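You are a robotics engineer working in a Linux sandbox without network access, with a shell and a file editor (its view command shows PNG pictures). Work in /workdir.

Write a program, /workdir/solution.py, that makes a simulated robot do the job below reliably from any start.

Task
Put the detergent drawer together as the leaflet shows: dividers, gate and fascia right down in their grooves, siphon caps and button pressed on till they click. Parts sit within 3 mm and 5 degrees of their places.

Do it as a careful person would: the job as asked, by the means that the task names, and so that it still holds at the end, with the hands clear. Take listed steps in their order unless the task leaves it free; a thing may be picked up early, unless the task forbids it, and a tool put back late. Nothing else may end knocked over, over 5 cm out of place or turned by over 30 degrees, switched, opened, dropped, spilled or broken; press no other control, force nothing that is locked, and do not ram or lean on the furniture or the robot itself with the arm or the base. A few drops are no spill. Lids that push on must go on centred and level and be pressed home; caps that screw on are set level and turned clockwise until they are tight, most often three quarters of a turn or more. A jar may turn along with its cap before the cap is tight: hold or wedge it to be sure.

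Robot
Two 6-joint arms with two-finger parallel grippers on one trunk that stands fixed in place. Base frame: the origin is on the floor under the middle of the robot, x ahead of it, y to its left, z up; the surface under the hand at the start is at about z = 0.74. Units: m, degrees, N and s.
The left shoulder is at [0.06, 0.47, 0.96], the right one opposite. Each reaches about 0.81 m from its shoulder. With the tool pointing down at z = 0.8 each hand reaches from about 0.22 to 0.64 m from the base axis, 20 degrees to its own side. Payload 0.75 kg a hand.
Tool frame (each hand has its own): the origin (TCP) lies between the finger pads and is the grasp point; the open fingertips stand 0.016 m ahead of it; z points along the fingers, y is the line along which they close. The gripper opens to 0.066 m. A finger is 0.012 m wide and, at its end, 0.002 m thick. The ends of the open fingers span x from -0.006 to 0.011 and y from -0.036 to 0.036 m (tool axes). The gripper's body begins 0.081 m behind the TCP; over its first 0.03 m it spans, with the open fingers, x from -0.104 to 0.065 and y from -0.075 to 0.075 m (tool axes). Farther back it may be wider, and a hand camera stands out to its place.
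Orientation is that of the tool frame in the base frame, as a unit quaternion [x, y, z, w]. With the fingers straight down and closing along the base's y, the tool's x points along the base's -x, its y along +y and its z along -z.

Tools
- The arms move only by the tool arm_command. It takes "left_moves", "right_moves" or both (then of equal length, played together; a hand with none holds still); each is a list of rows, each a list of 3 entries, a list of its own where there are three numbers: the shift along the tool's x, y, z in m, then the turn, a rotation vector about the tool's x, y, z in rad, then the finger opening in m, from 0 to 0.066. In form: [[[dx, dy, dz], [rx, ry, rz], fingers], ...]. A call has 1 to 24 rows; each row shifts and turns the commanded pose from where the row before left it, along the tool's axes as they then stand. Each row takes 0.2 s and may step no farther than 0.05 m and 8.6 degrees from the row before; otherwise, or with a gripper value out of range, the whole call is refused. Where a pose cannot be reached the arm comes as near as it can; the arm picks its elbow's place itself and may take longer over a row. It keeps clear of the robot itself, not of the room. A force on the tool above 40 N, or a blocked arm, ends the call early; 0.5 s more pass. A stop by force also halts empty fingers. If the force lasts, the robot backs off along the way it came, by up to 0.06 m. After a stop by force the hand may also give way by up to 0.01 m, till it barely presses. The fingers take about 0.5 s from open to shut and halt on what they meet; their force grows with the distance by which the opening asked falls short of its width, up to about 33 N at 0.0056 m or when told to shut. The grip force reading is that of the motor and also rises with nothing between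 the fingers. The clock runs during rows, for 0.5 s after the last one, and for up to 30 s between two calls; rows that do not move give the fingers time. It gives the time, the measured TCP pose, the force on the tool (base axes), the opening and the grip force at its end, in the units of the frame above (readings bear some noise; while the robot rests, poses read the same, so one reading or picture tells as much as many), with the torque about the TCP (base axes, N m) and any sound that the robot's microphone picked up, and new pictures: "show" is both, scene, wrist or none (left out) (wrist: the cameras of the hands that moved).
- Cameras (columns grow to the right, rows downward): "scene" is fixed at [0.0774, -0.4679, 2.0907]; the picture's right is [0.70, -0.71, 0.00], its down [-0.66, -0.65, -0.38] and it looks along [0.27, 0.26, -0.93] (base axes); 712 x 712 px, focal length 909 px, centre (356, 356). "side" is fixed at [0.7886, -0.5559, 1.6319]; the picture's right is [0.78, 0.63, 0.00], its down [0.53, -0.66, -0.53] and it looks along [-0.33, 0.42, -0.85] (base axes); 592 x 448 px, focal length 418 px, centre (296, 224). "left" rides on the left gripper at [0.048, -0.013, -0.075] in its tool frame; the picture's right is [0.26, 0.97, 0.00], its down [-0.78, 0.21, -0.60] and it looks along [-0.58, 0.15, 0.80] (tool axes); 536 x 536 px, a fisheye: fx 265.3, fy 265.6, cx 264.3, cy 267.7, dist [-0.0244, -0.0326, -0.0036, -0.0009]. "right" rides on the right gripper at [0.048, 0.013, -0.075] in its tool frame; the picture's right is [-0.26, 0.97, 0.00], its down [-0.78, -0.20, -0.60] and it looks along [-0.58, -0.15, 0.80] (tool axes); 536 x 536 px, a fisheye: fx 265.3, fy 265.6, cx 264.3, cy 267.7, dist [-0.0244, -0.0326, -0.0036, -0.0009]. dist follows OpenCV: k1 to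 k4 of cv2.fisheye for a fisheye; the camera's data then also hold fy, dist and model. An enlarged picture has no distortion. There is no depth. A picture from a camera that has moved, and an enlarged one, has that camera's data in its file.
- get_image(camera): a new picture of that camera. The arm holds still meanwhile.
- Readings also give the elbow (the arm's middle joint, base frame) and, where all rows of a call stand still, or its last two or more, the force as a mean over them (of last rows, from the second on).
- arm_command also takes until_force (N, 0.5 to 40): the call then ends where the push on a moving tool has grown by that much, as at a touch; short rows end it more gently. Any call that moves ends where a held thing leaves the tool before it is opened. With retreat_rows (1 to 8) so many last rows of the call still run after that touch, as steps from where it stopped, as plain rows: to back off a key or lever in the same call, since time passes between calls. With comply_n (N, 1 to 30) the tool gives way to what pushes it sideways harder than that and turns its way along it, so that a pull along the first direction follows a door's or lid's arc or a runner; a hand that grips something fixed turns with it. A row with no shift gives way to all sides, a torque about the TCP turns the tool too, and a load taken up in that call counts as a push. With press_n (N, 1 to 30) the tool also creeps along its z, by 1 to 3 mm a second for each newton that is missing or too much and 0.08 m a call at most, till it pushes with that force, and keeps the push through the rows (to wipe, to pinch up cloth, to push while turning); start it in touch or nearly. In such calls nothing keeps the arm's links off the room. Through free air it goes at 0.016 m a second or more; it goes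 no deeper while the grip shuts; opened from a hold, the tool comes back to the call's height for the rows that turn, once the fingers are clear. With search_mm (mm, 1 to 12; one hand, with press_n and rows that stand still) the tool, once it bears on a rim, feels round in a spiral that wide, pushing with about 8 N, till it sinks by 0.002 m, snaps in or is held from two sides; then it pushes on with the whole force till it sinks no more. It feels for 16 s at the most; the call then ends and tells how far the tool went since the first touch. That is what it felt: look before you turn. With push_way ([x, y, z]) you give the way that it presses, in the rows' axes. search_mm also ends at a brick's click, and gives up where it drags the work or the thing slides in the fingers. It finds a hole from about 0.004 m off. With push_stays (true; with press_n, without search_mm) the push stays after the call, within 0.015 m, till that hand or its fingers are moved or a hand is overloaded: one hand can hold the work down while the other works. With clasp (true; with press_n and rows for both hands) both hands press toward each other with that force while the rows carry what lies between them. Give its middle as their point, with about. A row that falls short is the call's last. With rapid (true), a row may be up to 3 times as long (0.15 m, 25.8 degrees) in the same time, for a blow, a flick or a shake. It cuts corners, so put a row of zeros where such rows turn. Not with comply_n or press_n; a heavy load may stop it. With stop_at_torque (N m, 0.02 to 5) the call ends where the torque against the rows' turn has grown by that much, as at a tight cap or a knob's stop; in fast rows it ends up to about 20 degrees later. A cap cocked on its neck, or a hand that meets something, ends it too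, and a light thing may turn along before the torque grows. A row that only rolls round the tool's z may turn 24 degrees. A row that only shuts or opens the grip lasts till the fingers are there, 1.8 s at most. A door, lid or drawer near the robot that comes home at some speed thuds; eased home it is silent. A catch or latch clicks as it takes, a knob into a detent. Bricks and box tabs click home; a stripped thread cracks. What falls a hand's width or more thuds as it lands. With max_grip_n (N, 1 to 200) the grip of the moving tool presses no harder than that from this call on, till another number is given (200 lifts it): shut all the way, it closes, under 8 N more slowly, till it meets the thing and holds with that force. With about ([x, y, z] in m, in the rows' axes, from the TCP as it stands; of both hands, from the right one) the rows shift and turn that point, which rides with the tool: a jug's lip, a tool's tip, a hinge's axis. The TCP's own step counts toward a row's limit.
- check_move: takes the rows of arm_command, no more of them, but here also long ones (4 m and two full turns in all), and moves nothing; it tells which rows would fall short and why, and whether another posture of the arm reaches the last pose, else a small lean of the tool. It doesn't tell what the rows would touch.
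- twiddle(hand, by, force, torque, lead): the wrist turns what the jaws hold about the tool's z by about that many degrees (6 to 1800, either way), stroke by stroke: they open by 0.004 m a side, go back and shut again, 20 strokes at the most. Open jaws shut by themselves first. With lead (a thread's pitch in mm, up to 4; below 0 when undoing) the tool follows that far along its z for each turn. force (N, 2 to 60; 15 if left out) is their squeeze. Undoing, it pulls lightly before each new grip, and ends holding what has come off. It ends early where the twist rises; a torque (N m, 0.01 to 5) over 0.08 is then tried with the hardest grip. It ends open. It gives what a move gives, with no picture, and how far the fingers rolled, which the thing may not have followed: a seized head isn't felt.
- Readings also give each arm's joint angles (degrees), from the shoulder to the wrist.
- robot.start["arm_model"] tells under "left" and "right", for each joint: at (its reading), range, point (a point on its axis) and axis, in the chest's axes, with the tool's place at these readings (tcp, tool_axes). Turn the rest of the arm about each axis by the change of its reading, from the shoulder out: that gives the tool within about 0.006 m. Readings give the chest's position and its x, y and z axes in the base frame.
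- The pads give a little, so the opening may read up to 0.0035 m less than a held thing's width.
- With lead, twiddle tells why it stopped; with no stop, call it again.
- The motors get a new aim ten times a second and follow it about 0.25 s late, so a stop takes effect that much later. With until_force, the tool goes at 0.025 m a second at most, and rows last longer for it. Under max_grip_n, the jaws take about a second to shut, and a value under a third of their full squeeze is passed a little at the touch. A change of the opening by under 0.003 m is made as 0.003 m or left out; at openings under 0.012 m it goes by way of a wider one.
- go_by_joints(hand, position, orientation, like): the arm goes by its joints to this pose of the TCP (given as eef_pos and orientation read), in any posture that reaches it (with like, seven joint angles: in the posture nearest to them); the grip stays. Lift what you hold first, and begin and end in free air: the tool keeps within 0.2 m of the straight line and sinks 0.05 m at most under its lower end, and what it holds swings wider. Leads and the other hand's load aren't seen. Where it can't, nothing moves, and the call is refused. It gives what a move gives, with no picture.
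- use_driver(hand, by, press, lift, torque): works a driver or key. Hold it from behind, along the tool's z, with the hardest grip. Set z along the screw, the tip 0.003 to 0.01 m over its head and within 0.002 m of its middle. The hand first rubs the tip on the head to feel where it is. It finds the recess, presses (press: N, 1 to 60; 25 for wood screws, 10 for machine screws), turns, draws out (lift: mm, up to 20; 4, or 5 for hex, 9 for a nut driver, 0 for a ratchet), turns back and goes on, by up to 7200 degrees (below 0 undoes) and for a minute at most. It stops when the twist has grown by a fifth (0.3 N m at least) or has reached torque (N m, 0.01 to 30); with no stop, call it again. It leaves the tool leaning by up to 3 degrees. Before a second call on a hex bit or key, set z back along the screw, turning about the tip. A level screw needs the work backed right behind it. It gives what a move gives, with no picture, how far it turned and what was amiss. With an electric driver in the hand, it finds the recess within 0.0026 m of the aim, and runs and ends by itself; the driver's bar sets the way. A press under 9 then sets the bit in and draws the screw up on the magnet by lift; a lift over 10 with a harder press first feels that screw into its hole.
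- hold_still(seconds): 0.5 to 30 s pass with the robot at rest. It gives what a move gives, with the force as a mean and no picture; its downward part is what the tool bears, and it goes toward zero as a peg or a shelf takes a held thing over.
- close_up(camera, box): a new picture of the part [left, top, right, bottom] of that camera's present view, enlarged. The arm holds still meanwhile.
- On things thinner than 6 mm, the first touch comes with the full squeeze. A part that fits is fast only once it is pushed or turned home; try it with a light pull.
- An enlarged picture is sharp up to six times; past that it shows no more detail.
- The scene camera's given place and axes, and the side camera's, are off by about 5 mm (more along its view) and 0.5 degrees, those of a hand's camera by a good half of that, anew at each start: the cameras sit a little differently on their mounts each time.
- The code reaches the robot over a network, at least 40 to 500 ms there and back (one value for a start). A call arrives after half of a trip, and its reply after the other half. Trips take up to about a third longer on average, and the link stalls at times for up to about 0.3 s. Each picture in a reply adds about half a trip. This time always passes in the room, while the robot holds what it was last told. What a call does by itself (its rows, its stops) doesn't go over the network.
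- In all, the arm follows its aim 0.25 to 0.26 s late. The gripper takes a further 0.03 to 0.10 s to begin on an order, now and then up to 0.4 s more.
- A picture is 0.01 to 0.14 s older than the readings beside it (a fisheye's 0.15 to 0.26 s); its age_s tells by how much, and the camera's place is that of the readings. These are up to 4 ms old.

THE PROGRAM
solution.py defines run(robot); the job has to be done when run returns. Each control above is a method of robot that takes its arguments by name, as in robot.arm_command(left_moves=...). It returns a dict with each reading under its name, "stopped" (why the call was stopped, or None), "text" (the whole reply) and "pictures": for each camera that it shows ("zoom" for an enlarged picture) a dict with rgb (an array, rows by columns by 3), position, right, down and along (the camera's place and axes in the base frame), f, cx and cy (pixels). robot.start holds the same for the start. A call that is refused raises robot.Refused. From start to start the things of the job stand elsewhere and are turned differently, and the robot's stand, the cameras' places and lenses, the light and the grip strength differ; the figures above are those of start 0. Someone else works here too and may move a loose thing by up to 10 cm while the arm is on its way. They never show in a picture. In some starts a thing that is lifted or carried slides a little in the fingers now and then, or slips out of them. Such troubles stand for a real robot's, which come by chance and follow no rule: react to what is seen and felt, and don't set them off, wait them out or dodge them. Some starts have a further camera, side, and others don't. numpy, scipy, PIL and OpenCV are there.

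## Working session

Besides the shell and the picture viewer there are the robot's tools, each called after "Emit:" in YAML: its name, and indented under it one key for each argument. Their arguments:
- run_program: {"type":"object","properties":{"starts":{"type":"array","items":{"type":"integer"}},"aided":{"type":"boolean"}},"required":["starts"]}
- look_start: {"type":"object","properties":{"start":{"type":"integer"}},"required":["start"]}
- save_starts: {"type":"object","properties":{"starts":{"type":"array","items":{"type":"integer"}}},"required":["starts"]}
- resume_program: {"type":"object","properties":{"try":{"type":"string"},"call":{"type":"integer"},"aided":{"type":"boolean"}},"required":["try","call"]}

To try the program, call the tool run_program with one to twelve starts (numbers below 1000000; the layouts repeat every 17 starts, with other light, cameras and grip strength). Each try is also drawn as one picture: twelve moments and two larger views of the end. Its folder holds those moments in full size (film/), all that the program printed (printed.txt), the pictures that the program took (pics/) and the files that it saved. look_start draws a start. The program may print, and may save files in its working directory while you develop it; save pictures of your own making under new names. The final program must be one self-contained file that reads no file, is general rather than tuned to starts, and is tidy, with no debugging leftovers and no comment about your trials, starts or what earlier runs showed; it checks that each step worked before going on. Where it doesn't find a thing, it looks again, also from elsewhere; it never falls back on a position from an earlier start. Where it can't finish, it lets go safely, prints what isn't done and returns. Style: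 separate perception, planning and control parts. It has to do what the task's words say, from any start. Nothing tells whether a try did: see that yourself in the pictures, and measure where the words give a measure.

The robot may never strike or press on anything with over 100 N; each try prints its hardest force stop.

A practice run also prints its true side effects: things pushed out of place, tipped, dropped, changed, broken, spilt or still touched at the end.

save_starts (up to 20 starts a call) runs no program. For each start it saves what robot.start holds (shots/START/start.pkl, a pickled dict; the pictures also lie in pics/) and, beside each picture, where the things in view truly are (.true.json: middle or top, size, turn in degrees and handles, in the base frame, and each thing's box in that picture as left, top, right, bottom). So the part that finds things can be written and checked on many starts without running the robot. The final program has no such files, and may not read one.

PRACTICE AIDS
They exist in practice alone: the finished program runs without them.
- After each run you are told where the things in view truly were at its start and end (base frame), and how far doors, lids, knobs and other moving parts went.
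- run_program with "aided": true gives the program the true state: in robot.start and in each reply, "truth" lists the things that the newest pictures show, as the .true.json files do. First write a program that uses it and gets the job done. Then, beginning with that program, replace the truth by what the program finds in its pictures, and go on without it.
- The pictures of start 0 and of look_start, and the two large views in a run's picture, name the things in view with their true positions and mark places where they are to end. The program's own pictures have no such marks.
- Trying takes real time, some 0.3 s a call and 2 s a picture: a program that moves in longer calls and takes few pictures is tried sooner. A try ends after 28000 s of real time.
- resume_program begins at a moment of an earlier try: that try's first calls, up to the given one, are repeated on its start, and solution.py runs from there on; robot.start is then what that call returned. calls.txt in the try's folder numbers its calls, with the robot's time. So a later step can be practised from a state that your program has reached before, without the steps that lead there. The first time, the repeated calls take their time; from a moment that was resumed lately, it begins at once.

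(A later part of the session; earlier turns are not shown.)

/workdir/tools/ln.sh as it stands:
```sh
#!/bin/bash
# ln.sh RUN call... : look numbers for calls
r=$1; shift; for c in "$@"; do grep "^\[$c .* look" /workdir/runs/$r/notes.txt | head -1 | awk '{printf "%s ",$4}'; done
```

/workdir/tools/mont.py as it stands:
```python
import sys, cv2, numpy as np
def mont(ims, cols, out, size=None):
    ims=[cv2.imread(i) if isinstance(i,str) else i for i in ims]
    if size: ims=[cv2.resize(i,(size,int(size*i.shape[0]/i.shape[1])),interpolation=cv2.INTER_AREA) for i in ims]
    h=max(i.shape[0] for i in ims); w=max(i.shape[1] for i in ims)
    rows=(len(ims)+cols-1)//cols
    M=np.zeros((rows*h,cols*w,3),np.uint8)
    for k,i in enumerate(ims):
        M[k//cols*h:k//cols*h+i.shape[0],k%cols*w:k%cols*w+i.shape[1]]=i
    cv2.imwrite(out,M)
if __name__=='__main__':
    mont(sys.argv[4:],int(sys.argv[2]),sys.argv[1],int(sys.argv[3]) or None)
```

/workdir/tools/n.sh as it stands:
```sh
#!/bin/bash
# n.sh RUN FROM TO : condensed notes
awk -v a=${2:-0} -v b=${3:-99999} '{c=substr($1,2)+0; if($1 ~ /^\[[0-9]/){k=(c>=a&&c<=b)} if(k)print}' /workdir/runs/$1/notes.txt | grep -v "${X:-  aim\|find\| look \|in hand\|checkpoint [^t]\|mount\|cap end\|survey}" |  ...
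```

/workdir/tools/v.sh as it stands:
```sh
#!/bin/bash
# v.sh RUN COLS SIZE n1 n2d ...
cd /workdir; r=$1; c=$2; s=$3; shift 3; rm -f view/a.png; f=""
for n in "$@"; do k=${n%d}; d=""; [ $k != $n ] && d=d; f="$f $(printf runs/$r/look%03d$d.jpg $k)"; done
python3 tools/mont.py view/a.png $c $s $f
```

Emit:
run_program:
  starts: [57,67,52,55,58,60,61,62]

```text
start 57: the program ran to its end; ended at 969 s after 577 calls; force stops 0; side effects: none; picture: runs/037_start57/film.png
truly, at the start (base frame, m): detergent drawer middle [0.455, -0.014, 0.764], turned -157.0 degrees; long divider middle [0.522, -0.376, 0.771], turned 84.0 degrees; short divider middle [0.533, 0.214, 0.771], turned -90.0 degrees; short divider middle [0.533, 0.149, 0.771], turned -90.0 degrees; liquid gate middle [0.423, 0.182, 0.776], turned -90.0 degrees; softener cover middle [0.472, -0.315, 0.759], turned -100.0 degrees; drawer fascia middle [0.508, 0.248, 0.784], turned 95.0 degrees; siphon cap middle [0.376, -0.264, 0.757], turned -16.0 degrees; siphon cap middle [0.4, -0.333, 0.757], turned -97.0 degrees; release button middle [0.382, -0.403, 0.757], turned -134.0 degrees; divider board middle [0.483, 0.219, 0.75], turned -90.0 degrees; siphon board middle [0.467, -0.314, 0.751], turned -100.0 degrees
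truly, at the end (base frame, m): detergent drawer middle [0.426, -0.053, 0.764], turned -88.0 degrees; long divider middle [0.426, -0.053, 0.766], turned -88.0 degrees; short divider middle [0.455, -0.09, 0.766], turned -88.0 degrees; short divider middle [0.453, -0.016, 0.766], turned -88.0 degrees; liquid gate middle [0.397, -0.044, 0.771], turned -89.0 degrees; softener cover middle [0.454, -0.09, 0.792], turned -88.0 degrees; drawer fascia middle [0.422, 0.065, 0.775], turned -88.0 degrees; siphon cap middle [0.454, -0.053, 0.766], turned -43.0 degrees; siphon cap middle [0.456, -0.127, 0.766], turned -8.0 degrees; release button middle [0.401, -0.153, 0.785], turned -89.0 degrees
The drawer is put together.

start 67: the program ran to its end; ended at 1211 s after 619 calls; force stops 0; side effects: none; picture: runs/037_start67/film.png
truly, at the start (base frame, m): detergent drawer middle [0.448, -0.152, 0.764], turned 139.0 degrees; long divider middle [0.52, -0.438, 0.771], turned -90.0 degrees; short divider middle [0.504, 0.108, 0.771], turned -94.0 degrees; short divider middle [0.499, 0.044, 0.771], turned -94.0 degrees; liquid gate middle [0.392, 0.084, 0.776], turned -94.0 degrees; softener cover middle [0.44, -0.438, 0.759], turned -90.0 degrees; drawer fascia middle [0.457, 0.213, 0.784], turned 96.0 degrees; siphon cap middle [0.303, -0.318, 0.748], turned -167.0 degrees; siphon cap middle [0.335, -0.431, 0.757], turned 164.0 degrees; release button middle [0.339, -0.551, 0.757], turned 83.0 degrees; divider board middle [0.455, 0.117, 0.75], turned -94.0 degrees; siphon board middle [0.435, -0.438, 0.751], turned -90.0 degrees; drawer leaflet middle [0.716, -0.246, 0.873], turned -84.0 degrees
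truly, at the end (base frame, m): detergent drawer middle [0.4, -0.018, 0.765], turned -74.0 degrees; long divider middle [0.4, -0.018, 0.767], turned -75.0 degrees; short divider middle [0.437, -0.048, 0.767], turned -74.0 degrees; short divider middle [0.418, 0.024, 0.767], turned -74.0 degrees; liquid gate middle [0.37, -0.016, 0.771], turned 105.0 degrees; softener cover middle [0.437, -0.048, 0.794], turned -75.0 degrees; drawer fascia middle [0.368, 0.095, 0.782], turned -75.0 degrees; siphon cap middle [0.427, -0.012, 0.767], turned -71.0 degrees; siphon cap middle [0.447, -0.083, 0.767], turned -79.0 degrees; release button middle [0.399, -0.121, 0.785], turned -74.0 degrees
the fingers missed the short divider
the fascia is not right down
the fascia is not right down
The drawer is put together.

start 52: the program ran to its end; ended at 1349 s after 656 calls; force stops 0; side effects: none; picture: runs/037_start52/film.png
truly, at the start (base frame, m): detergent drawer middle [0.469, -0.045, 0.764], turned 58.0 degrees; long divider middle [0.574, -0.352, 0.771], turned -99.0 degrees; short divider middle [0.55, 0.217, 0.771], turned -88.0 degrees; short divider middle [0.553, 0.152, 0.771], turned -88.0 degrees; liquid gate middle [0.442, 0.18, 0.776], turned -88.0 degrees; softener cover middle [0.495, -0.339, 0.759], turned -99.0 degrees; drawer fascia middle [0.498, 0.283, 0.784], turned -88.0 degrees; siphon cap middle [0.372, -0.262, 0.754], turned 176.0 degrees; siphon cap middle [0.386, -0.297, 0.757], turned 26.0 degrees; release button middle [0.355, -0.371, 0.754], turned -66.0 degrees; divider board middle [0.5, 0.22, 0.75], turned -88.0 degrees; siphon board middle [0.49, -0.338, 0.751], turned -99.0 degrees
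truly, at the end (base frame, m): detergent drawer middle [0.442, -0.044, 0.764], turned -72.0 degrees; long divider middle [0.442, -0.044, 0.766], turned -72.0 degrees; short divider middle [0.481, -0.071, 0.766], turned 109.0 degrees; short divider middle [0.457, 0.0, 0.766], turned 109.0 degrees; liquid gate middle [0.412, -0.043, 0.771], turned 108.0 degrees; softener cover middle [0.481, -0.071, 0.792], turned -72.0 degrees; drawer fascia middle [0.405, 0.068, 0.775], turned -72.0 degrees; siphon cap middle [0.492, -0.106, 0.766], turned -66.0 degrees; siphon cap middle [0.469, -0.036, 0.766], turned 57.0 degrees; release button middle [0.447, -0.146, 0.785], turned 109.0 degrees
the button is not where it was
the button is not where it was
the button is not where it was
The drawer is put together.

start 55: the program ran to its end; ended at 588 s after 397 calls; force stops 0; side effects: dd wall is still touched; picture: runs/037_start55/film.png
truly, at the start (base frame, m): detergent drawer middle [0.476, -0.039, 0.764], turned -138.0 degrees; long divider middle [0.491, -0.379, 0.771], turned -85.0 degrees; short divider middle [0.48, 0.217, 0.771], turned -92.0 degrees; short divider middle [0.478, 0.152, 0.771], turned -92.0 degrees; liquid gate middle [0.369, 0.187, 0.776], turned -92.0 degrees; softener cover middle [0.415, -0.382, 0.759], turned -102.0 degrees; drawer fascia middle [0.454, 0.334, 0.784], turned 98.0 degrees; siphon cap middle [0.357, -0.227, 0.757], turned -162.0 degrees; siphon cap middle [0.313, -0.299, 0.757], turned -99.0 degrees; release button middle [0.329, -0.45, 0.757], turned 147.0 degrees; divider board middle [0.43, 0.223, 0.75], turned -92.0 degrees; siphon board middle [0.418, -0.33, 0.751], turned -86.0 degrees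; yellow t-shirt middle [0.675, 0.464, 0.775], its own corners (two of the hem, then the upper outer ends) [[0.68, 0.544, 0.742], [0.698, 0.468, 0.741], [0.577, 0.447, 0.741], [0.748, 0.524, 0.743]], the middle of its top edge [0.622, 0.372, 0.742], 17% lying open; drawer leaflet middle [0.721, -0.141, 0.873], turned -89.0 degrees
truly, at the end (base frame, m): detergent drawer middle [0.383, 0.02, 0.764], turned -178.0 degrees; long divider middle [0.048, -0.246, 1.079], turned 94.0 degrees; short divider middle [0.48, 0.217, 0.771], turned -92.0 degrees; short divider middle [0.478, 0.152, 0.771], turned -92.0 degrees; liquid gate middle [0.369, 0.187, 0.776], turned -92.0 degrees; softener cover middle [0.415, -0.382, 0.759], turned -102.0 degrees; drawer fascia middle [0.454, 0.334, 0.784], turned 98.0 degrees; siphon cap middle [0.357, -0.228, 0.757], turned -79.0 degrees; siphon cap middle [0.311, -0.299, 0.757], turned 157.0 degrees; release button middle [0.329, -0.45, 0.757], turned 147.0 degrees
the long divider does not enter its guide
the drawer is not where it was
there is no way to get the long divider to its place
there is no way to get the long divider to its place
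there is no way to get the long divider to its place
there is no room to lay down the long divider
there is no room to lay down the long divider
there is no room to lay down the long divider
Not done: long divider, short divider, short divider, gate, cap, cap, cover, button, fascia

start 58: the program ran to its end; ended at 1325 s after 737 calls; force stops 0; side effects: none; picture: runs/037_start58/film.png
truly, at the start (base frame, m): detergent drawer middle [0.451, -0.022, 0.764], turned 8.0 degrees; long divider middle [0.583, -0.301, 0.771], turned -86.0 degrees; short divider middle [0.516, 0.27, 0.771], turned -78.0 degrees; short divider middle [0.529, 0.206, 0.771], turned -78.0 degrees; liquid gate middle [0.415, 0.215, 0.776], turned -78.0 degrees; softener cover middle [0.513, -0.195, 0.759], turned 88.0 degrees; drawer fascia middle [0.453, 0.326, 0.784], turned -78.0 degrees; siphon cap middle [0.366, -0.212, 0.755], turned -173.0 degrees; siphon cap middle [0.403, -0.278, 0.757], turned 19.0 degrees; release button middle [0.407, -0.35, 0.757], turned 91.0 degrees; divider board middle [0.466, 0.264, 0.75], turned -78.0 degrees; yellow t-shirt middle [0.725, 0.514, 0.775], its own corners (two of the hem, then the upper outer ends) [[0.73, 0.594, 0.742], [0.748, 0.518, 0.741], [0.627, 0.497, 0.741], [0.798, 0.574, 0.743]], the middle of its top edge [0.672, 0.422, 0.742], 17% lying open; siphon board middle [0.498, -0.307, 0.751], turned -86.0 degrees
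truly, at the end (base frame, m): detergent drawer middle [0.436, 0.031, 0.764], turned -92.0 degrees; long divider middle [0.436, 0.031, 0.766], turned -92.0 degrees; short divider middle [0.462, -0.008, 0.766], turned -93.0 degrees; short divider middle [0.465, 0.066, 0.766], turned 87.0 degrees; liquid gate middle [0.408, 0.042, 0.771], turned 88.0 degrees; softener cover middle [0.462, -0.008, 0.792], turned 88.0 degrees; drawer fascia middle [0.439, 0.157, 0.775], turned 88.0 degrees; siphon cap middle [0.461, -0.045, 0.766], turned -107.0 degrees; siphon cap middle [0.464, 0.029, 0.766], turned -138.0 degrees; release button middle [0.404, -0.067, 0.785], turned -92.0 degrees
the fingers do not get to the button
The drawer is put together.

start 60: the program ran to its end; ended at 931 s after 480 calls; force stops 0; side effects: none; picture: runs/037_start60/film.png
truly, at the start (base frame, m): detergent drawer middle [0.43, -0.045, 0.764], turned 8.0 degrees; long divider middle [0.508, -0.289, 0.771], turned -78.0 degrees; short divider middle [0.498, 0.25, 0.771], turned -94.0 degrees; short divider middle [0.494, 0.185, 0.771], turned -94.0 degrees; liquid gate middle [0.386, 0.224, 0.776], turned -94.0 degrees; softener cover middle [0.43, -0.305, 0.759], turned -78.0 degrees; drawer fascia middle [0.419, 0.356, 0.784], turned 152.0 degrees; siphon cap middle [0.33, -0.282, 0.757], turned 70.0 degrees; siphon cap middle [0.299, -0.351, 0.753], turned -148.0 degrees; release button middle [0.334, -0.401, 0.757], turned 134.0 degrees; divider board middle [0.449, 0.258, 0.75], turned -94.0 degrees; siphon board middle [0.425, -0.306, 0.751], turned -78.0 degrees; drawer leaflet middle [0.705, 0.06, 0.873], turned -90.0 degrees
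truly, at the end (base frame, m): detergent drawer middle [0.427, -0.007, 0.764], turned -102.0 degrees; long divider middle [0.427, -0.007, 0.766], turned -102.0 degrees; short divider middle [0.447, -0.051, 0.766], turned 77.0 degrees; short divider middle [0.462, 0.022, 0.766], turned 78.0 degrees; liquid gate middle [0.401, 0.008, 0.771], turned 78.0 degrees; softener cover middle [0.446, -0.05, 0.792], turned -102.0 degrees; drawer fascia middle [0.451, 0.108, 0.775], turned -102.0 degrees; siphon cap middle [0.454, -0.014, 0.766], turned -5.0 degrees; siphon cap middle [0.438, -0.087, 0.766], turned 12.0 degrees; release button middle [0.378, -0.098, 0.785], turned -102.0 degrees
The drawer is put together.

start 61: the program ran to its end; ended at 773 s after 443 calls; force stops 0; side effects: none; picture: runs/037_start61/film.png
truly, at the start (base frame, m): detergent drawer middle [0.51, 0.023, 0.764], turned -89.0 degrees; long divider middle [0.557, -0.276, 0.771], turned -102.0 degrees; short divider middle [0.539, 0.27, 0.771], turned -90.0 degrees; short divider middle [0.539, 0.205, 0.771], turned -90.0 degrees; liquid gate middle [0.429, 0.238, 0.776], turned -90.0 degrees; softener cover middle [0.478, -0.259, 0.759], turned -102.0 degrees; drawer fascia middle [0.49, 0.338, 0.784], turned -90.0 degrees; siphon cap middle [0.399, -0.202, 0.757], turned 140.0 degrees; siphon cap middle [0.404, -0.243, 0.769], turned -102.0 degrees; release button middle [0.357, -0.31, 0.757], turned -87.0 degrees; divider board middle [0.489, 0.275, 0.75], turned -90.0 degrees; siphon board middle [0.473, -0.258, 0.751], turned -102.0 degrees; drawer leaflet middle [0.744, 0.02, 0.873], turned -94.0 degrees
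truly, at the end (base frame, m): detergent drawer middle [0.415, 0.021, 0.764], turned -92.0 degrees; long divider middle [0.415, 0.021, 0.766], turned -92.0 degrees; short divider middle [0.442, -0.018, 0.766], turned -92.0 degrees; short divider middle [0.445, 0.056, 0.766], turned -92.0 degrees; liquid gate middle [0.388, 0.032, 0.771], turned 88.0 degrees; softener cover middle [0.442, -0.019, 0.792], turned -92.0 degrees; drawer fascia middle [0.419, 0.139, 0.775], turned -92.0 degrees; siphon cap middle [0.441, -0.055, 0.766], turned -116.0 degrees; siphon cap middle [0.443, 0.019, 0.766], turned -36.0 degrees; release button middle [0.384, -0.077, 0.785], turned -92.0 degrees
The drawer is put together.

start 62: the program ran to its end; ended at 1900 s after 1168 calls; force stops 0; side effects: none; picture: runs/037_start62/film.png
truly, at the start (base frame, m): detergent drawer middle [0.471, -0.011, 0.764], turned 180.0 degrees; long divider middle [0.592, -0.314, 0.771], turned -90.0 degrees; short divider middle [0.519, 0.194, 0.771], turned -99.0 degrees; short divider middle [0.509, 0.129, 0.771], turned -99.0 degrees; liquid gate middle [0.405, 0.179, 0.776], turned -99.0 degrees; softener cover middle [0.523, -0.445, 0.759], turned 89.0 degrees; drawer fascia middle [0.481, 0.268, 0.784], turned -99.0 degrees; siphon cap middle [0.423, -0.225, 0.757], turned -19.0 degrees; siphon cap middle [0.368, -0.289, 0.757], turned -37.0 degrees; release button middle [0.37, -0.415, 0.757], turned -147.0 degrees; divider board middle [0.471, 0.207, 0.75], turned -99.0 degrees
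truly, at the end (base frame, m): detergent drawer middle [0.427, -0.024, 0.764], turned 69.0 degrees; long divider middle [0.427, -0.023, 0.766], turned 69.0 degrees; short divider middle [0.415, 0.022, 0.766], turned -111.0 degrees; short divider middle [0.388, -0.047, 0.766], turned -111.0 degrees; liquid gate middle [0.45, -0.043, 0.771], turned 69.0 degrees; softener cover middle [0.523, -0.445, 0.759], turned 89.0 degrees; drawer fascia middle [0.481, 0.269, 0.784], turned -99.0 degrees; siphon cap middle [0.423, -0.225, 0.757], turned -19.0 degrees; siphon cap middle [0.526, -0.146, 0.76], turned -128.0 degrees; release button middle [0.369, -0.414, 0.757], turned -147.0 degrees
the cap does not enter its guide
the cap does not enter its guide
the cap does not enter its guide
the cap does not enter its guide
the cap does not enter its guide
Not done: cap, cap, cover, button, fascia
```

```bash
cd /workdir; tools/n.sh 037_start55 0 400 | cut -c1-150 | awk 'NR<45'; grep -n "TROUBLE\|STOPPED" runs/037_start55/notes.txt | head
```

```text
[22 19s] next long divider -1.2 -1.2 best -1.0
[25 43s] take long divider right -1.32 lean 19.0 [13.11 0. 42.49] 0.003 0.013
[30 57s] lengthwise long divider 1.436 [71. 63. 72. 58. 70. 55. 68. 45. 67. 40. 66.]
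[34 64s] gripped [-0.09 -0.28 0.35] 0.002
[40 76s] rel [-8.11 -0.69 33.11 -7.96 -1.77 41.33] 14.2
[42 79s] rel [-5.81 0.65 8.05 -5.75 0.79 13.46] 1.4
[44 82s] rel [-2.94 0.94 1.4 -2.91 0.83 5.02] 1.2
[47 86s] rel [-4.18 -0.52 4.57 -4.13 -0.14 9.11] 0.9
[49 89s] rel [ 4.5 -0.25 0. 4.53 -0.15 -3.89] 5.7
[51 91s] rel [ 4.92 -0.34 0.38 5.01 0.05 -5.81] 6.2
[53 92s] rel [ 4.87 -0.36 0.23 5.02 -0.23 -7.97] 6.1
[55 94s] rel [ 5.15 -0.47 0.41 5.36 0.22 -9.36] 6.4
[58 98s] rel [-5.77 1.84 30.45 -5.71 1.88 35.68] 13.6
[60 101s] rel [-6.39 -0.35 5.74 -6.32 -0.76 10.99] 1.0
[63 106s] rel [-5.56 -0.7 3.45 -5.49 -0.74 9.26] 1.1
[65 108s] rel [-0. -0.64 0.2 0.09 0.3 6.51] 2.1
[67 110s] rel [ 0.72 -0.67 0.15 0.76 0.52 4.36] 2.6
[70 115s] rel [-7.09 1.12 30.11 -7. 1.14 36.42] 12.4
[72 118s] rel [-11.44 0.9 8.41 -11.32 0.56 15.71] 0.8
[75 122s] rel [-7.29 0. 3.32 -7.16 0.61 10.82] 0.8
[77 125s] rel [-3.28 -0.06 0.09 -3.16 0.46 7.16] 2.2
[79 127s] rel [-2.65 -0.22 0.06 -2.58 -0.04 5.28] 2.2
[82 131s] rel [-12.38 0.59 30.93 -12.16 0.39 40.62] 12.8
[84 134s] rel [-4.5 -0.9 10.48 -4.41 -1.35 16.95] 1.5
[88 140s] rel [-1.1 -0.41 1.33 -1. -0.05 7.78] 0.8
[90 143s] rel [ 2.77 -0.52 -0.04 2.85 0.16 6.13] 1.7
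[92 144s] rel [ 3.15 -0.49 -0.04 3.21 0.07 5.03] 2.0
[95 149s] rel [-2.9 -0.44 30.16 -2.83 -0.76 35.79] 13.4
[97 152s] rel [-6.69 1.56 9.75 -6.59 1.66 16.44] 1.6
[100 156s] rel [-3.23 0.64 0.26 -3.15 0.32 6.52] 1.4
[105 165s] rel [-5.01 0.69 4.47 -4.94 0.79 10.38] 0.9
[107 168s] rel [ 2.27 0.76 -0.22 2.32 1.1 4.59] 3.4
[109 170s] rel [ 2.45 0.7 -0.03 2.49 1.21 4.17] 3.7
[112 174s] rel [-6.55 2.96 31.23 -6.46 2.63 37.69] 13.3
[114 177s] rel [-8.24 -0.4 8.88 -8.12 -0.82 16.19] 1.2
[120 187s] rel [-2.74 -1.24 0.61 -2.69 -0.76 5.39] 0.8
[122 190s] rel [-0.91 -1.52 0.14 -0.85 -0.73 5.32] 1.5
[124 192s] rel [-0.78 -1.55 -0.01 -0.74 -0.46 4.17] 1.5
[127 196s] rel [-7.27 -0.26 29.95 -7.19 -0.19 36.11] 12.3
[129 199s] rel [-13.76 1.81 7.87 -13.63 2.45 15.39] 2.6
[132 204s] rel [-8.21 0.5 0.43 -8.14 0.12 6.08] 0.6
[134 206s] rel [-4.29 0.17 -0.22 -4.2 -0.24 5.9 ] 2.7
[136 208s] rel [-4.13 0.06 0.12 -4.07 -0.02 5.14] 3.0
[139 212s] rel [-11.41 0.29 33.05 -11.36 0.37 37.54] 14.8
168:[151 230s] TROUBLE the long divider does not enter its guide
359:[308 473s] TROUBLE the drawer is not where it was
374:[324 481s] TROUBLE there is no way to get the long divider to its place
389:[338 481s] TROUBLE there is no way to get the long divider to its place
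404:[347 481s] TROUBLE there is no way to get the long divider to its place
418:[356 481s] TROUBLE there is no room to lay down the long divider
432:[365 481s] TROUBLE there is no room to lay down the long divider
446:[379 481s] TROUBLE there is no room to lay down the long divider
```

```bash
cd /workdir && tools/ln.sh 037_start55 31 34 37 40 47 49 55 67 90; rm -f view/a.png; tools/v.sh 037_start55 3 620 3 4 5 8 9 16
```

```text
4 5 8 9 12 17 26 
```

View /workdir/view/a.png

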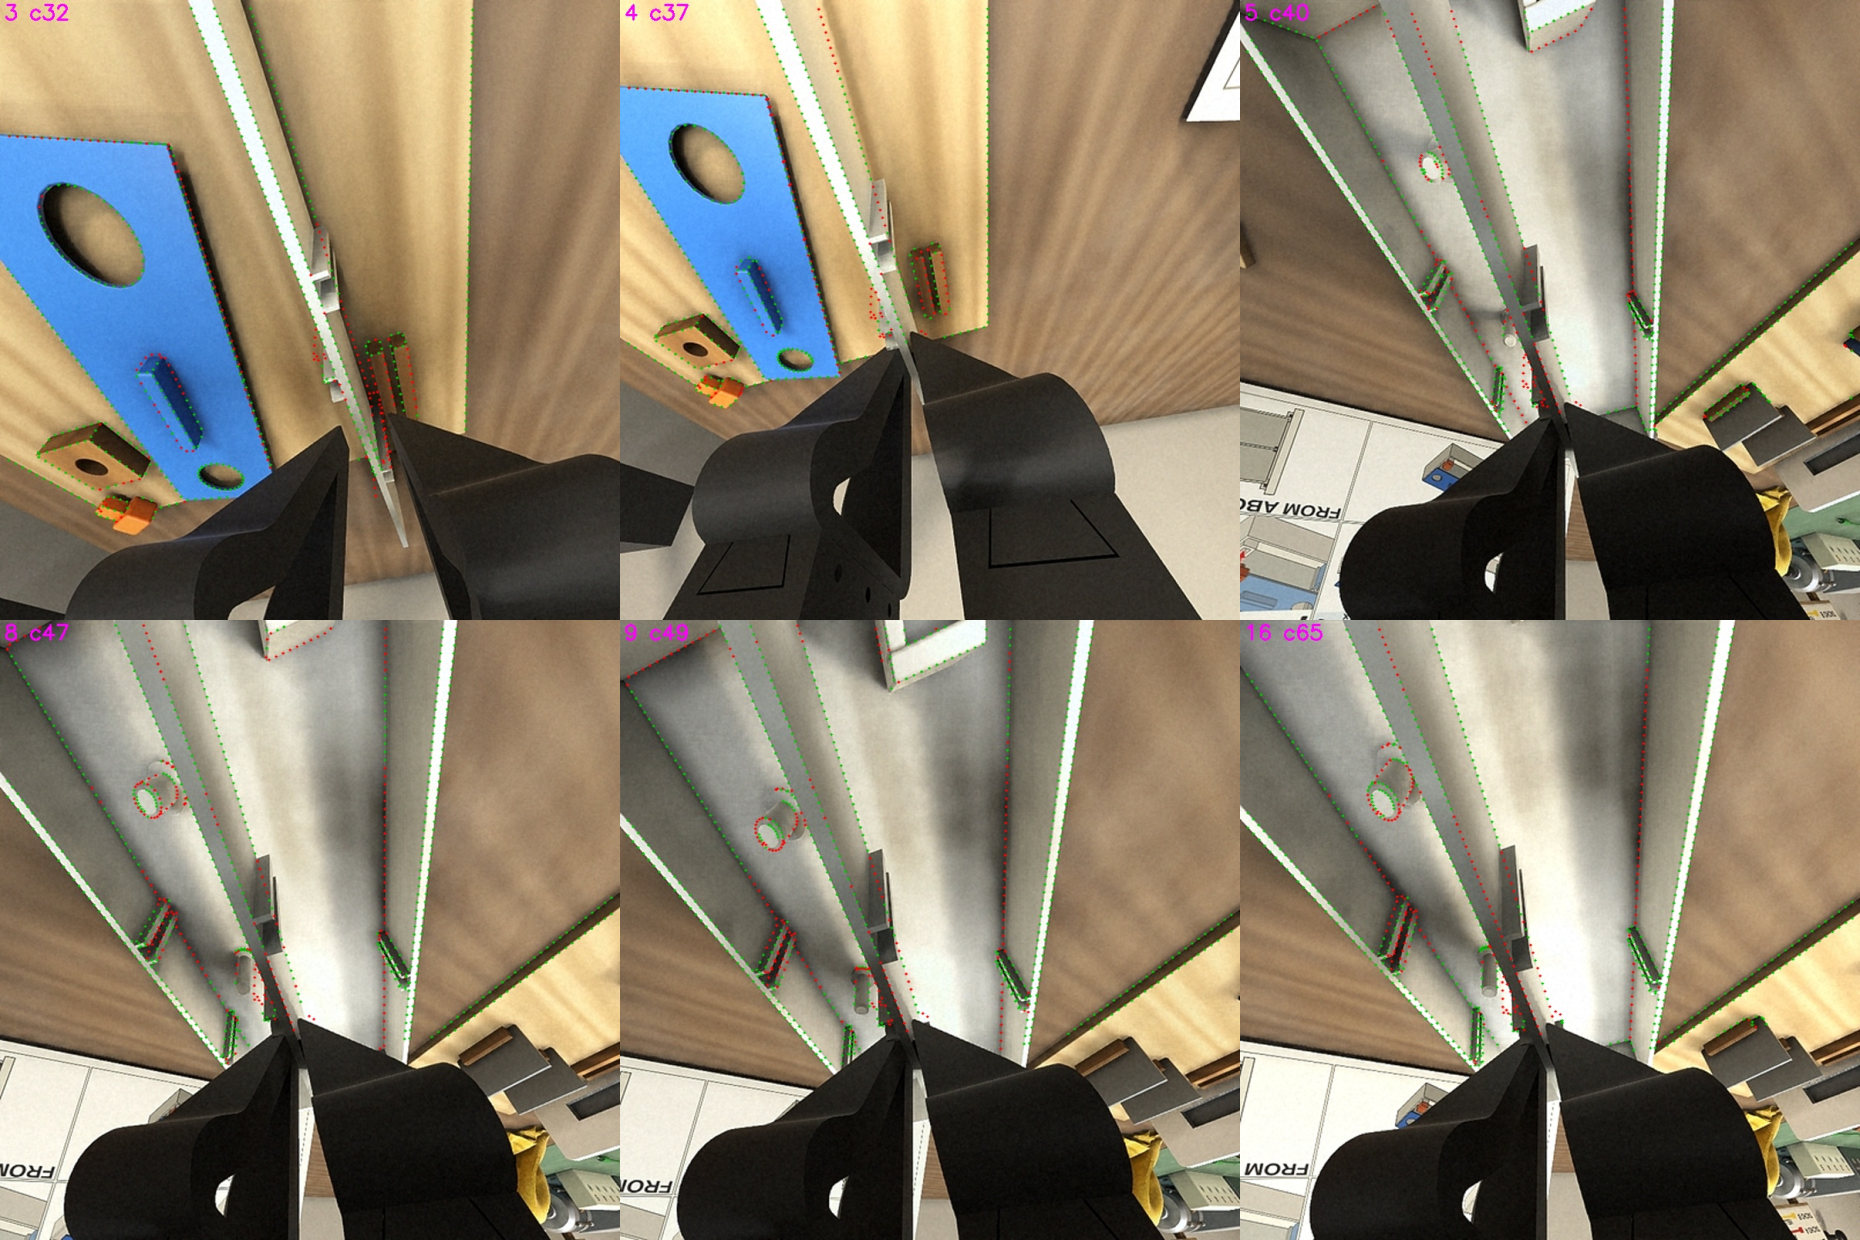

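```bash
cd /workdir && cat > exp/lp.py <<'EOF'
import sys,pickle,numpy as np
np.set_printoptions(precision=4,suppress=True)
run=sys.argv[1];name=sys.argv[2]
for n in sys.argv[3:]:
    d=pickle.load(open('runs/%s/look%03d.pkl'%(run,int(n)),'rb'))
    for t,T,h,s in d['things']:
        if t.startswith(name): print(n,d['call'],t,T[:3,3],round(np.degrees(np.arctan2(T[1,0],T[0,0])),1),T[2,:3],'held'*h,'seated'*s)
EOF
python3 exp/lp.py 037_start55 long 1 2 3 4; python3 exp/lp.py 037_start55 siphon 1 2 3; head -22 runs/037_start55/notes.txt | cut -c1-250; sed -n 150,376p src/45_survey.py
```

```text
1 25 long divider [ 0.4955 -0.387   0.7494] 94.5 [-0.0775 -0.017   0.9968]  
2 30 long divider [ 0.4975 -0.4024  0.7502] 94.6 [ 0.0064 -0.021   0.9998]  
3 32 long divider [ 0.4978 -0.4032  0.7504] 94.7 [-0.0021 -0.0263  0.9997]  
4 37 long divider [ 0.4969 -0.4039  0.787 ] 94.5 [-0.0067 -0.0133  0.9999] held 
1 25 siphon board [ 0.4215 -0.3348  0.74  ] -85.8 [0.0003 0.     1.    ]  
2 30 siphon board [ 0.4215 -0.3347  0.74  ] -85.8 [ 0.0003 -0.      1.    ]  
3 32 siphon board [ 0.4214 -0.3347  0.74  ] -85.8 [ 0.0002 -0.      1.    ]  
[5 3s] mount left 0.97 [ 1.73  2.81  1.94  0.   -0.07 -0.28]
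[12 14s] mount right 0.96 [-0.69 -2.04 -2.87 -0.29 -0.05  0.34]
[22 19s] find drawer 0.76
[22 19s] find siphon board 0.69
[22 19s] find divider board 0.68
[22 19s] find leaflet 0.69
[22 19s] find cover 0.71
[22 19s] find gate 0.48
[22 19s] find cap 0.65
[22 19s] find cap 0.76
[22 19s] find button 0.62
[22 19s] find fascia 0.59
[22 19s] find long divider 0.59
[22 19s] find short divider 0.49
[22 19s] find short divider 0.42
[22 19s] survey [('drawer', np.float64(0.76)), ('siphon board', np.float64(0.69)), ('divider board', np.float64(0.68)), ('leaflet', np.float64(0.69)), ('cover', np.float64(0.71)), ('gate', np.float64(0.48)), ('cap', np.float64(0.65)), ('cap', np.floa
[22 19s] checkpoint surveyed
[22 19s] next long divider -1.2 -1.2 best -1.0
[25 43s] look 1 [ 4.94 -2.91 -0.15 -1.39 -0.04 -2.22] drawe:0.47 sipho:0.70 divid:0.54 cover:0.65 gate:0.56 long :0.61 fasci:0.62 short:0.51 short:0.31
[25 43s] take long divider right -1.32 lean 19.0 [13.11  0.   42.49] 0.003 0.013000000000000001
[30 57s] lengthwise long divider 1.4361821140081998 [71. 63. 72. 58. 70. 55. 68. 45. 67. 40. 66.]
[30 57s] look 2 [-1.48  1.4   0.13  0.58 -0.5  -0.03] sipho:0.71 cover:0.66 butto:0.61 long :0.61
        order = 1 + np.argsort(-sizes[1:, cv2.CC_STAT_AREA])[:count]
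        return [np.argwhere(labels == k)[:, ::-1] for k in order if sizes[k, cv2.CC_STAT_AREA] >= least]

    def cloth(self):
        """A body that surely holds the yellow cloth, if there is one."""
        for cells in self.blobs("yellow", 8000, 1):
            outline = cv2.approxPolyDP(cv2.convexHull(cells.astype(np.int32)), 4, True)[:, 0]
            rim = [self.point(cell, TABLE + 0.015) for cell in outline]
            middle = np.mean(rim, 0)
            corners = [p + Z * h for p in rim for h in (-0.015, 0.02)] + [(p + middle) / 2 + Z * 0.07 for p in rim]
            return Body([Solid(np.array(corners) / MM, "other")], Frame(np.eye(4)))

    def board_guesses(self, kind, count):
        """Flat poses at which the board's outline runs along a step up in brightness."""
        step = 3
        light = cv2.resize(self.light, None, fx=1 / step, fy=1 / step, interpolation=cv2.INTER_AREA)
        side = int(norm(light.shape))
        a, b = np.round(kind.corners.max(0)[:2] / self.CELL / step).astype(int)
        found = []
        for yaw in np.arange(0, 180, 1.5):
            warp = cv2.getRotationMatrix2D((light.shape[1] / 2, light.shape[0] / 2), yaw, 1)
            warp[:, 2] += (side - np.array(light.shape[::-1])) / 2
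            upright = cv2.warpAffine(light, warp, (side, side))
            quality = 0
            for axis, half, length in ((1, a, (1, 2 * b)), (0, b, (2 * a, 1))):
                rise = np.roll(upright, -1, axis) - np.roll(upright, 1, axis)
                for sense in (1, -1):
                    quality = quality + np.roll(cv2.blur(np.clip(sense * rise / 0.25, -0.3, 1), length), sense * half, axis)
            for _ in range(2):
                _, best, _, at = cv2.minMaxLoc(quality)
                cv2.circle(quality, at, int(a), 0.0, -1)
                cell = cv2.invertAffineTransform(warp) @ np.r_[at, 1] * step + (step - 1) / 2
                found.append((best / 4, flat_pose(*self.point(cell, TABLE + BOARD)[:2], TABLE, yaw)))
        return self._distinct(kind, sorted(found, key=lambda guess: -guess[0]), count)

    def leaflet_guesses(self):
        """Poses that put the leaflet's foot on a side of the largest white patch."""
        found = []
        for cells in self.blobs("white", 20000, 1):
            hull = cv2.approxPolyDP(cv2.convexHull(cells.astype(np.int32)), 6, True)[:, 0]
            hull = np.array([self.point(cell, TABLE) for cell in hull])
            for a, b in zip(hull, np.roll(hull, -1, 0)):
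                inward = unit(np.cross(Z, b - a))
                inward *= np.sign(inward @ (hull.mean(0) - a))
                if norm(b - a) > 0.15 and inward[0] > 0.5:
                    for foot in (a + 0.21 * unit(b - a), b - 0.21 * unit(b - a)):
                        found.append(pose(foot + 0.096 * inward, np.c_[np.cross(inward, Z), inward, Z]))
        return found

    def guesses(self, kind, boards, count):
        """Resting poses whose outline best matches the map of the thing's tone."""
        step = 1 if kind.radius < 0.05 else 2
        values = cv2.resize(self.maps[kind.tone], None, fx=1 / step, fy=1 / step, interpolation=cv2.INTER_AREA)
        half = int(1.25 * kind.radius / self.CELL / step) + 6
        values = cv2.copyMakeBorder(values, 2 * half, 2 * half, 2 * half, 2 * half, cv2.BORDER_CONSTANT)
        found = []
        for cells in self.blobs(kind.tone, 1500 * kind.radius):
            low, high = cells.min(0) // step, cells.max(0) // step + 1
            window = values[low[1] + half:high[1] + 3 * half, low[0] + half:high[0] + 3 * half]
            spot = self.point(cells.mean(0), TABLE + BOARD)
            floor = ground(boards, spot[None])[0]
            for rest in kind.rests:
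                span = 360 / (kind.turns if rest[2, 2] > 0.5 else 1)
                for yaw in np.arange(0, span, min(0.25 / kind.radius, 10)):
                    T = kind.resting(rot(Z, yaw) @ rest, *spot[:2], floor)
                    middle = apply(T, kind.centre)
                    template = self._template(kind, T, self.cells(middle[None])[0], step, half)
                    _, best, _, at = cv2.minMaxLoc(cv2.matchTemplate(window, template, cv2.TM_CCORR))
                    there = self.point((low + at) * step + (step - 1) / 2, middle[2])
                    found.append((best, shifted(T, there - middle)))
        return self._distinct(kind, sorted(found, key=lambda guess: -guess[0]), count)

    def _template(self, kind, T, centre, step, half):
        """Rewards the tone within the thing's outline, most on its top, and none of it around."""
        whole, top = np.zeros((2, 2 * half + 1, 2 * half + 1), np.uint8)
        summit = apply(T, kind.corners)[:, 2].max()
        for solid in kind.solids:
            corners = apply(T, solid.corners)
            for mask, points in ((whole, corners), (top, corners[corners[:, 2] > summit - 0.013])):
                if len(points):
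                    cells = (self.cells(points) - centre) / step + half
                    cv2.fillConvexPoly(mask, cv2.convexHull(np.round(cells * 8).astype(np.int32)), 1, shift=3)
        around = cv2.dilate(whole, np.ones((7, 7), np.uint8)) - whole
        return sum(weight * mask / max(mask.sum(), 1)
                   for weight, mask in ((0.5, whole), (0.5, top), (-1.0, around))).astype(np.float32)

    @staticmethod
    def _distinct(kind, ranked, count):
        kept = []
        for quality, T in ranked:
            if len(kept) == count or quality < max(0.12, 0.6 * ranked[0][0]):
                break
            if all(gap(T, other)[1] > 25 or gap(T, other)[0] > 0.6 * kind.radius for other in kept):
                kept.append(T)
        return kept


def likeness(view, thing, others):
    """How well a vivid thing's outline matches the patch of its colour: shared area over joint area."""
    eye, spots = view.frame.world()[:3, 3], np.linspace(-1.7, 1.7, 45) * thing.kind.radius
    pixels = view.project(thing.middle()) + np.array(box(spots, spots, (0,)))[:, :2] * view.f / norm(thing.middle() - eye)
    shown = view.contains(pixels)
    inside = shown & (cast([thing, *others, *view.blockers], eye, view.rays(pixels))[3] == 0)
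    tone, colours = np.full(len(pixels), TONE[thing.kind.tone]), view.sample(pixels)
    shared, joint = inside & (tone_match(tone, colours) > 0.3), inside | shown & (tone_match(tone, colours, False) > 0.6)
    return shared.sum() / max(joint.sum(), 1)


def best_fit(view, thing, guesses, others, reach=0.006, riders=()):
    """Tries the thing at each guess and leaves it at the best; tells that one's score."""
    best, bodies = (-np.inf, 0.0, thing.frame.T), [thing, *riders]
    for T in guesses:
        thing.frame.T = T
        if thing.name in FURNITURE:
            thing.loosen(15, 0.05, 0.05, 5)
        else:
            thing.loosen(8, 3, 1, 8)
        outcome = fit([view], bodies, [thing.frame], others, reach)
        merit = sum(map(outcome.merit, bodies))
        if thing.name == "button":
            merit += 40 * likeness(view, thing, others) - 3 * wobbles(thing, others)
        if merit > best[0] + 0.5:
            best = (merit, outcome.score(thing), thing.frame.T)
    thing.frame.T = best[2]
    return best[1]


def wobbles(button, others):
    """Whether the button stands on its stem outside the block that can hold it so."""
    blocks = [apply(board.pose(), BLOCK) for board in others if board.name == "siphon board"]
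    return button.pose()[2, 2] > 0.8 and all(norm(block - button.middle()) > 0.015 for block in blocks)


def rivals(thing, boards):
    """Poses of a loose part that look much like its present one: level or tipped, end for end, rolled over."""
    T, middle = thing.pose(), thing.middle()
    poses = [T] if thing.certainty > 0.01 else [T, turned(T, rot(Z, 180), middle)]
    if thing.name == "button":
        poses += [turned(T, rot(Z, yaw) @ rest @ T[:3, :3].T, middle) for rest in thing.kind.rests for yaw in range(0, 360, 24)]
    found = []
    for P, bias in itertools.product(poses, 0.3 * thing.kind.radius * np.array([0 * X, X, -X, Y, -Y])):
        P = come_to_rest(thing.kind, turned(P, level(P), middle), boards, bias)
        found += [P] * all(gap(P @ twin, other)[1] > 8 for other in found for twin in thing.kind.twins)
    return found


def evenness(view, T, height):
    """The darkest of a cap's end face as a share of its brightest; None if the view hides it."""
    scale = view.f / norm(apply(T, Z * height * MM) - view.frame.world()[:3, 3])
    shifts = np.array(box(*[np.linspace(-1.5, 1.5, 13)] * 2, (0,)))[:, None, :2] * MM * scale
    face = np.array(lathe([(radius, height) for radius in (1.5, 3, 4, 4.6, 5.2, 5.8)])) * MM
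    pixels = view.project(apply(T, face)) + shifts
    colours = view.sample(pixels)
    green = (tone_match(np.full(len(colours), TONE["green"]), colours[:, -24:]).mean(1) > 0.75) & view.contains(pixels).all(1)
    dark, bright = np.percentile(colours[..., 1] + 1, (8, 92), axis=1)
    return (dark / bright)[green].max() if green.sum() > 20 else None


def tell_ends(view, cap, outcome):
    """Weighs which end of a lying cap is the open one, if the view shows the face of either."""
    T, eye = cap.pose(), view.frame.world()[:3, 3]
    for height, outward in ((0, -1), (40, 1)):
        sight = eye - apply(T, Z * height * MM)
        facing = outward * unit(sight) @ T[:3, 2]
        weight = ramp(facing, 0.3, 0.5) * ramp(facing * view.f / norm(sight) * MM, 0, 2) ** 2
        outlined = outcome.score(cap, lambda edges: edges.outline * (np.abs(edges.points[:, 2] - height * MM) < 0.002)
                                 * (norm(edges.points[:, :2], axis=1) > 0.006))
        ratio = evenness(view, T, height) if weight > 0.5 * cap.certainty and outlined > 0.3 else None
        if ratio is not None:
            cap.certainty += outward * (2 * ramp(ratio, 0.58, 0.82) - 1) * weight
            note("cap end", height, round(ratio, 2), round(facing, 2), round(outlined, 2), round(weight, 2), round(cap.certainty, 2))  #DEV
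    if cap.certainty < 0:
        cap.frame.T, cap.certainty = turned(T, rot(T[:3, 1], 180), cap.middle()), -cap.certainty
        cap.square_up()


def find(name, view, chart, known):
    """The thing of that name which the view shows beside the known ones, or None."""
    kind, boards = KINDS[name], [t for t in known if t.kind.tone == "wood"]
    if name == "leaflet":
        guesses = chart.leaflet_guesses()
    elif kind.tone == "wood":
        guesses = chart.board_guesses(kind, 3)
    elif name == "drawer":
        guesses = [shifted(T, Z * (TABLE - T[2, 3])) for T in chart.guesses(kind, boards, 4)]
    else:
        guesses = [come_to_rest(kind, T, boards) for T in chart.guesses(kind, boards, 4)]
    if name in ("short divider", "gate"):
        guesses += [board.pose() @ flat_pose(x * MM, y * MM, BOARD, 90) for board in boards
                    if board.name == "divider board" for x, y in RAILS]
    guesses = [T for T in guesses if all(norm(apply(T, kind.centre) - t.middle()) > 0.3 * kind.radius
                                         for t in known if t.kind.tone != "wood" or kind.tone == "wood")]
    if not guesses:
        return None
    thing = Thing(name, guesses[0])
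    best_fit(view, thing, guesses, known, 0.012 if name in FURNITURE else 0.005)
    T, middle = thing.pose(), thing.middle()
    turns = (0, 90, 180, 270) if kind.tone == "wood" else (0,) if name == "leaflet" else (0, 180)
    twins = [turned(T, rot(Z, turn), middle) for turn in turns]
    if name not in FURNITURE:
        twins = [T] + rivals(thing, boards)
    thing.score = best_fit(view, thing, twins, known, 0.012 if kind.tone == "wood" else 0.004)
    note("find", name, round(thing.score, 2))  #DEV
    return thing if thing.score > (0.1 if name == "leaflet" else 0.27) else None


def find_all(names, view, chart, known):
    """Adds what it finds to the known things; of rivals for a place the clearer one gets it."""
    for _, group in itertools.groupby(names, lambda name: KINDS[name].tone):
        wanted = list(group)
        while wanted:
            found = [find(name, view, chart, known) for name in dict.fromkeys(wanted)]
            wanted = [name for name in wanted if any(thing and thing.name == name for thing in found)]
            fresh = []
            for thing in sorted(filter(None, found), key=lambda thing: -thing.score):
                if all(norm(thing.middle() - t.middle()) > thing.kind.radius + t.kind.radius for t in fresh):
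                    fresh.append(thing)
                    wanted.remove(thing.name)
                    if thing.kind.tone != "wood":
                        chart.strike_out(thing, 15 if thing.name == "leaflet" else 4)
            known += fresh


def level(T):
    """The smallest turn that makes one of T's axes upright."""
    axis = T[:3, np.argmax(np.abs(T[2, :3]))]
    across = np.cross(axis * np.sign(axis[2]), Z)
```

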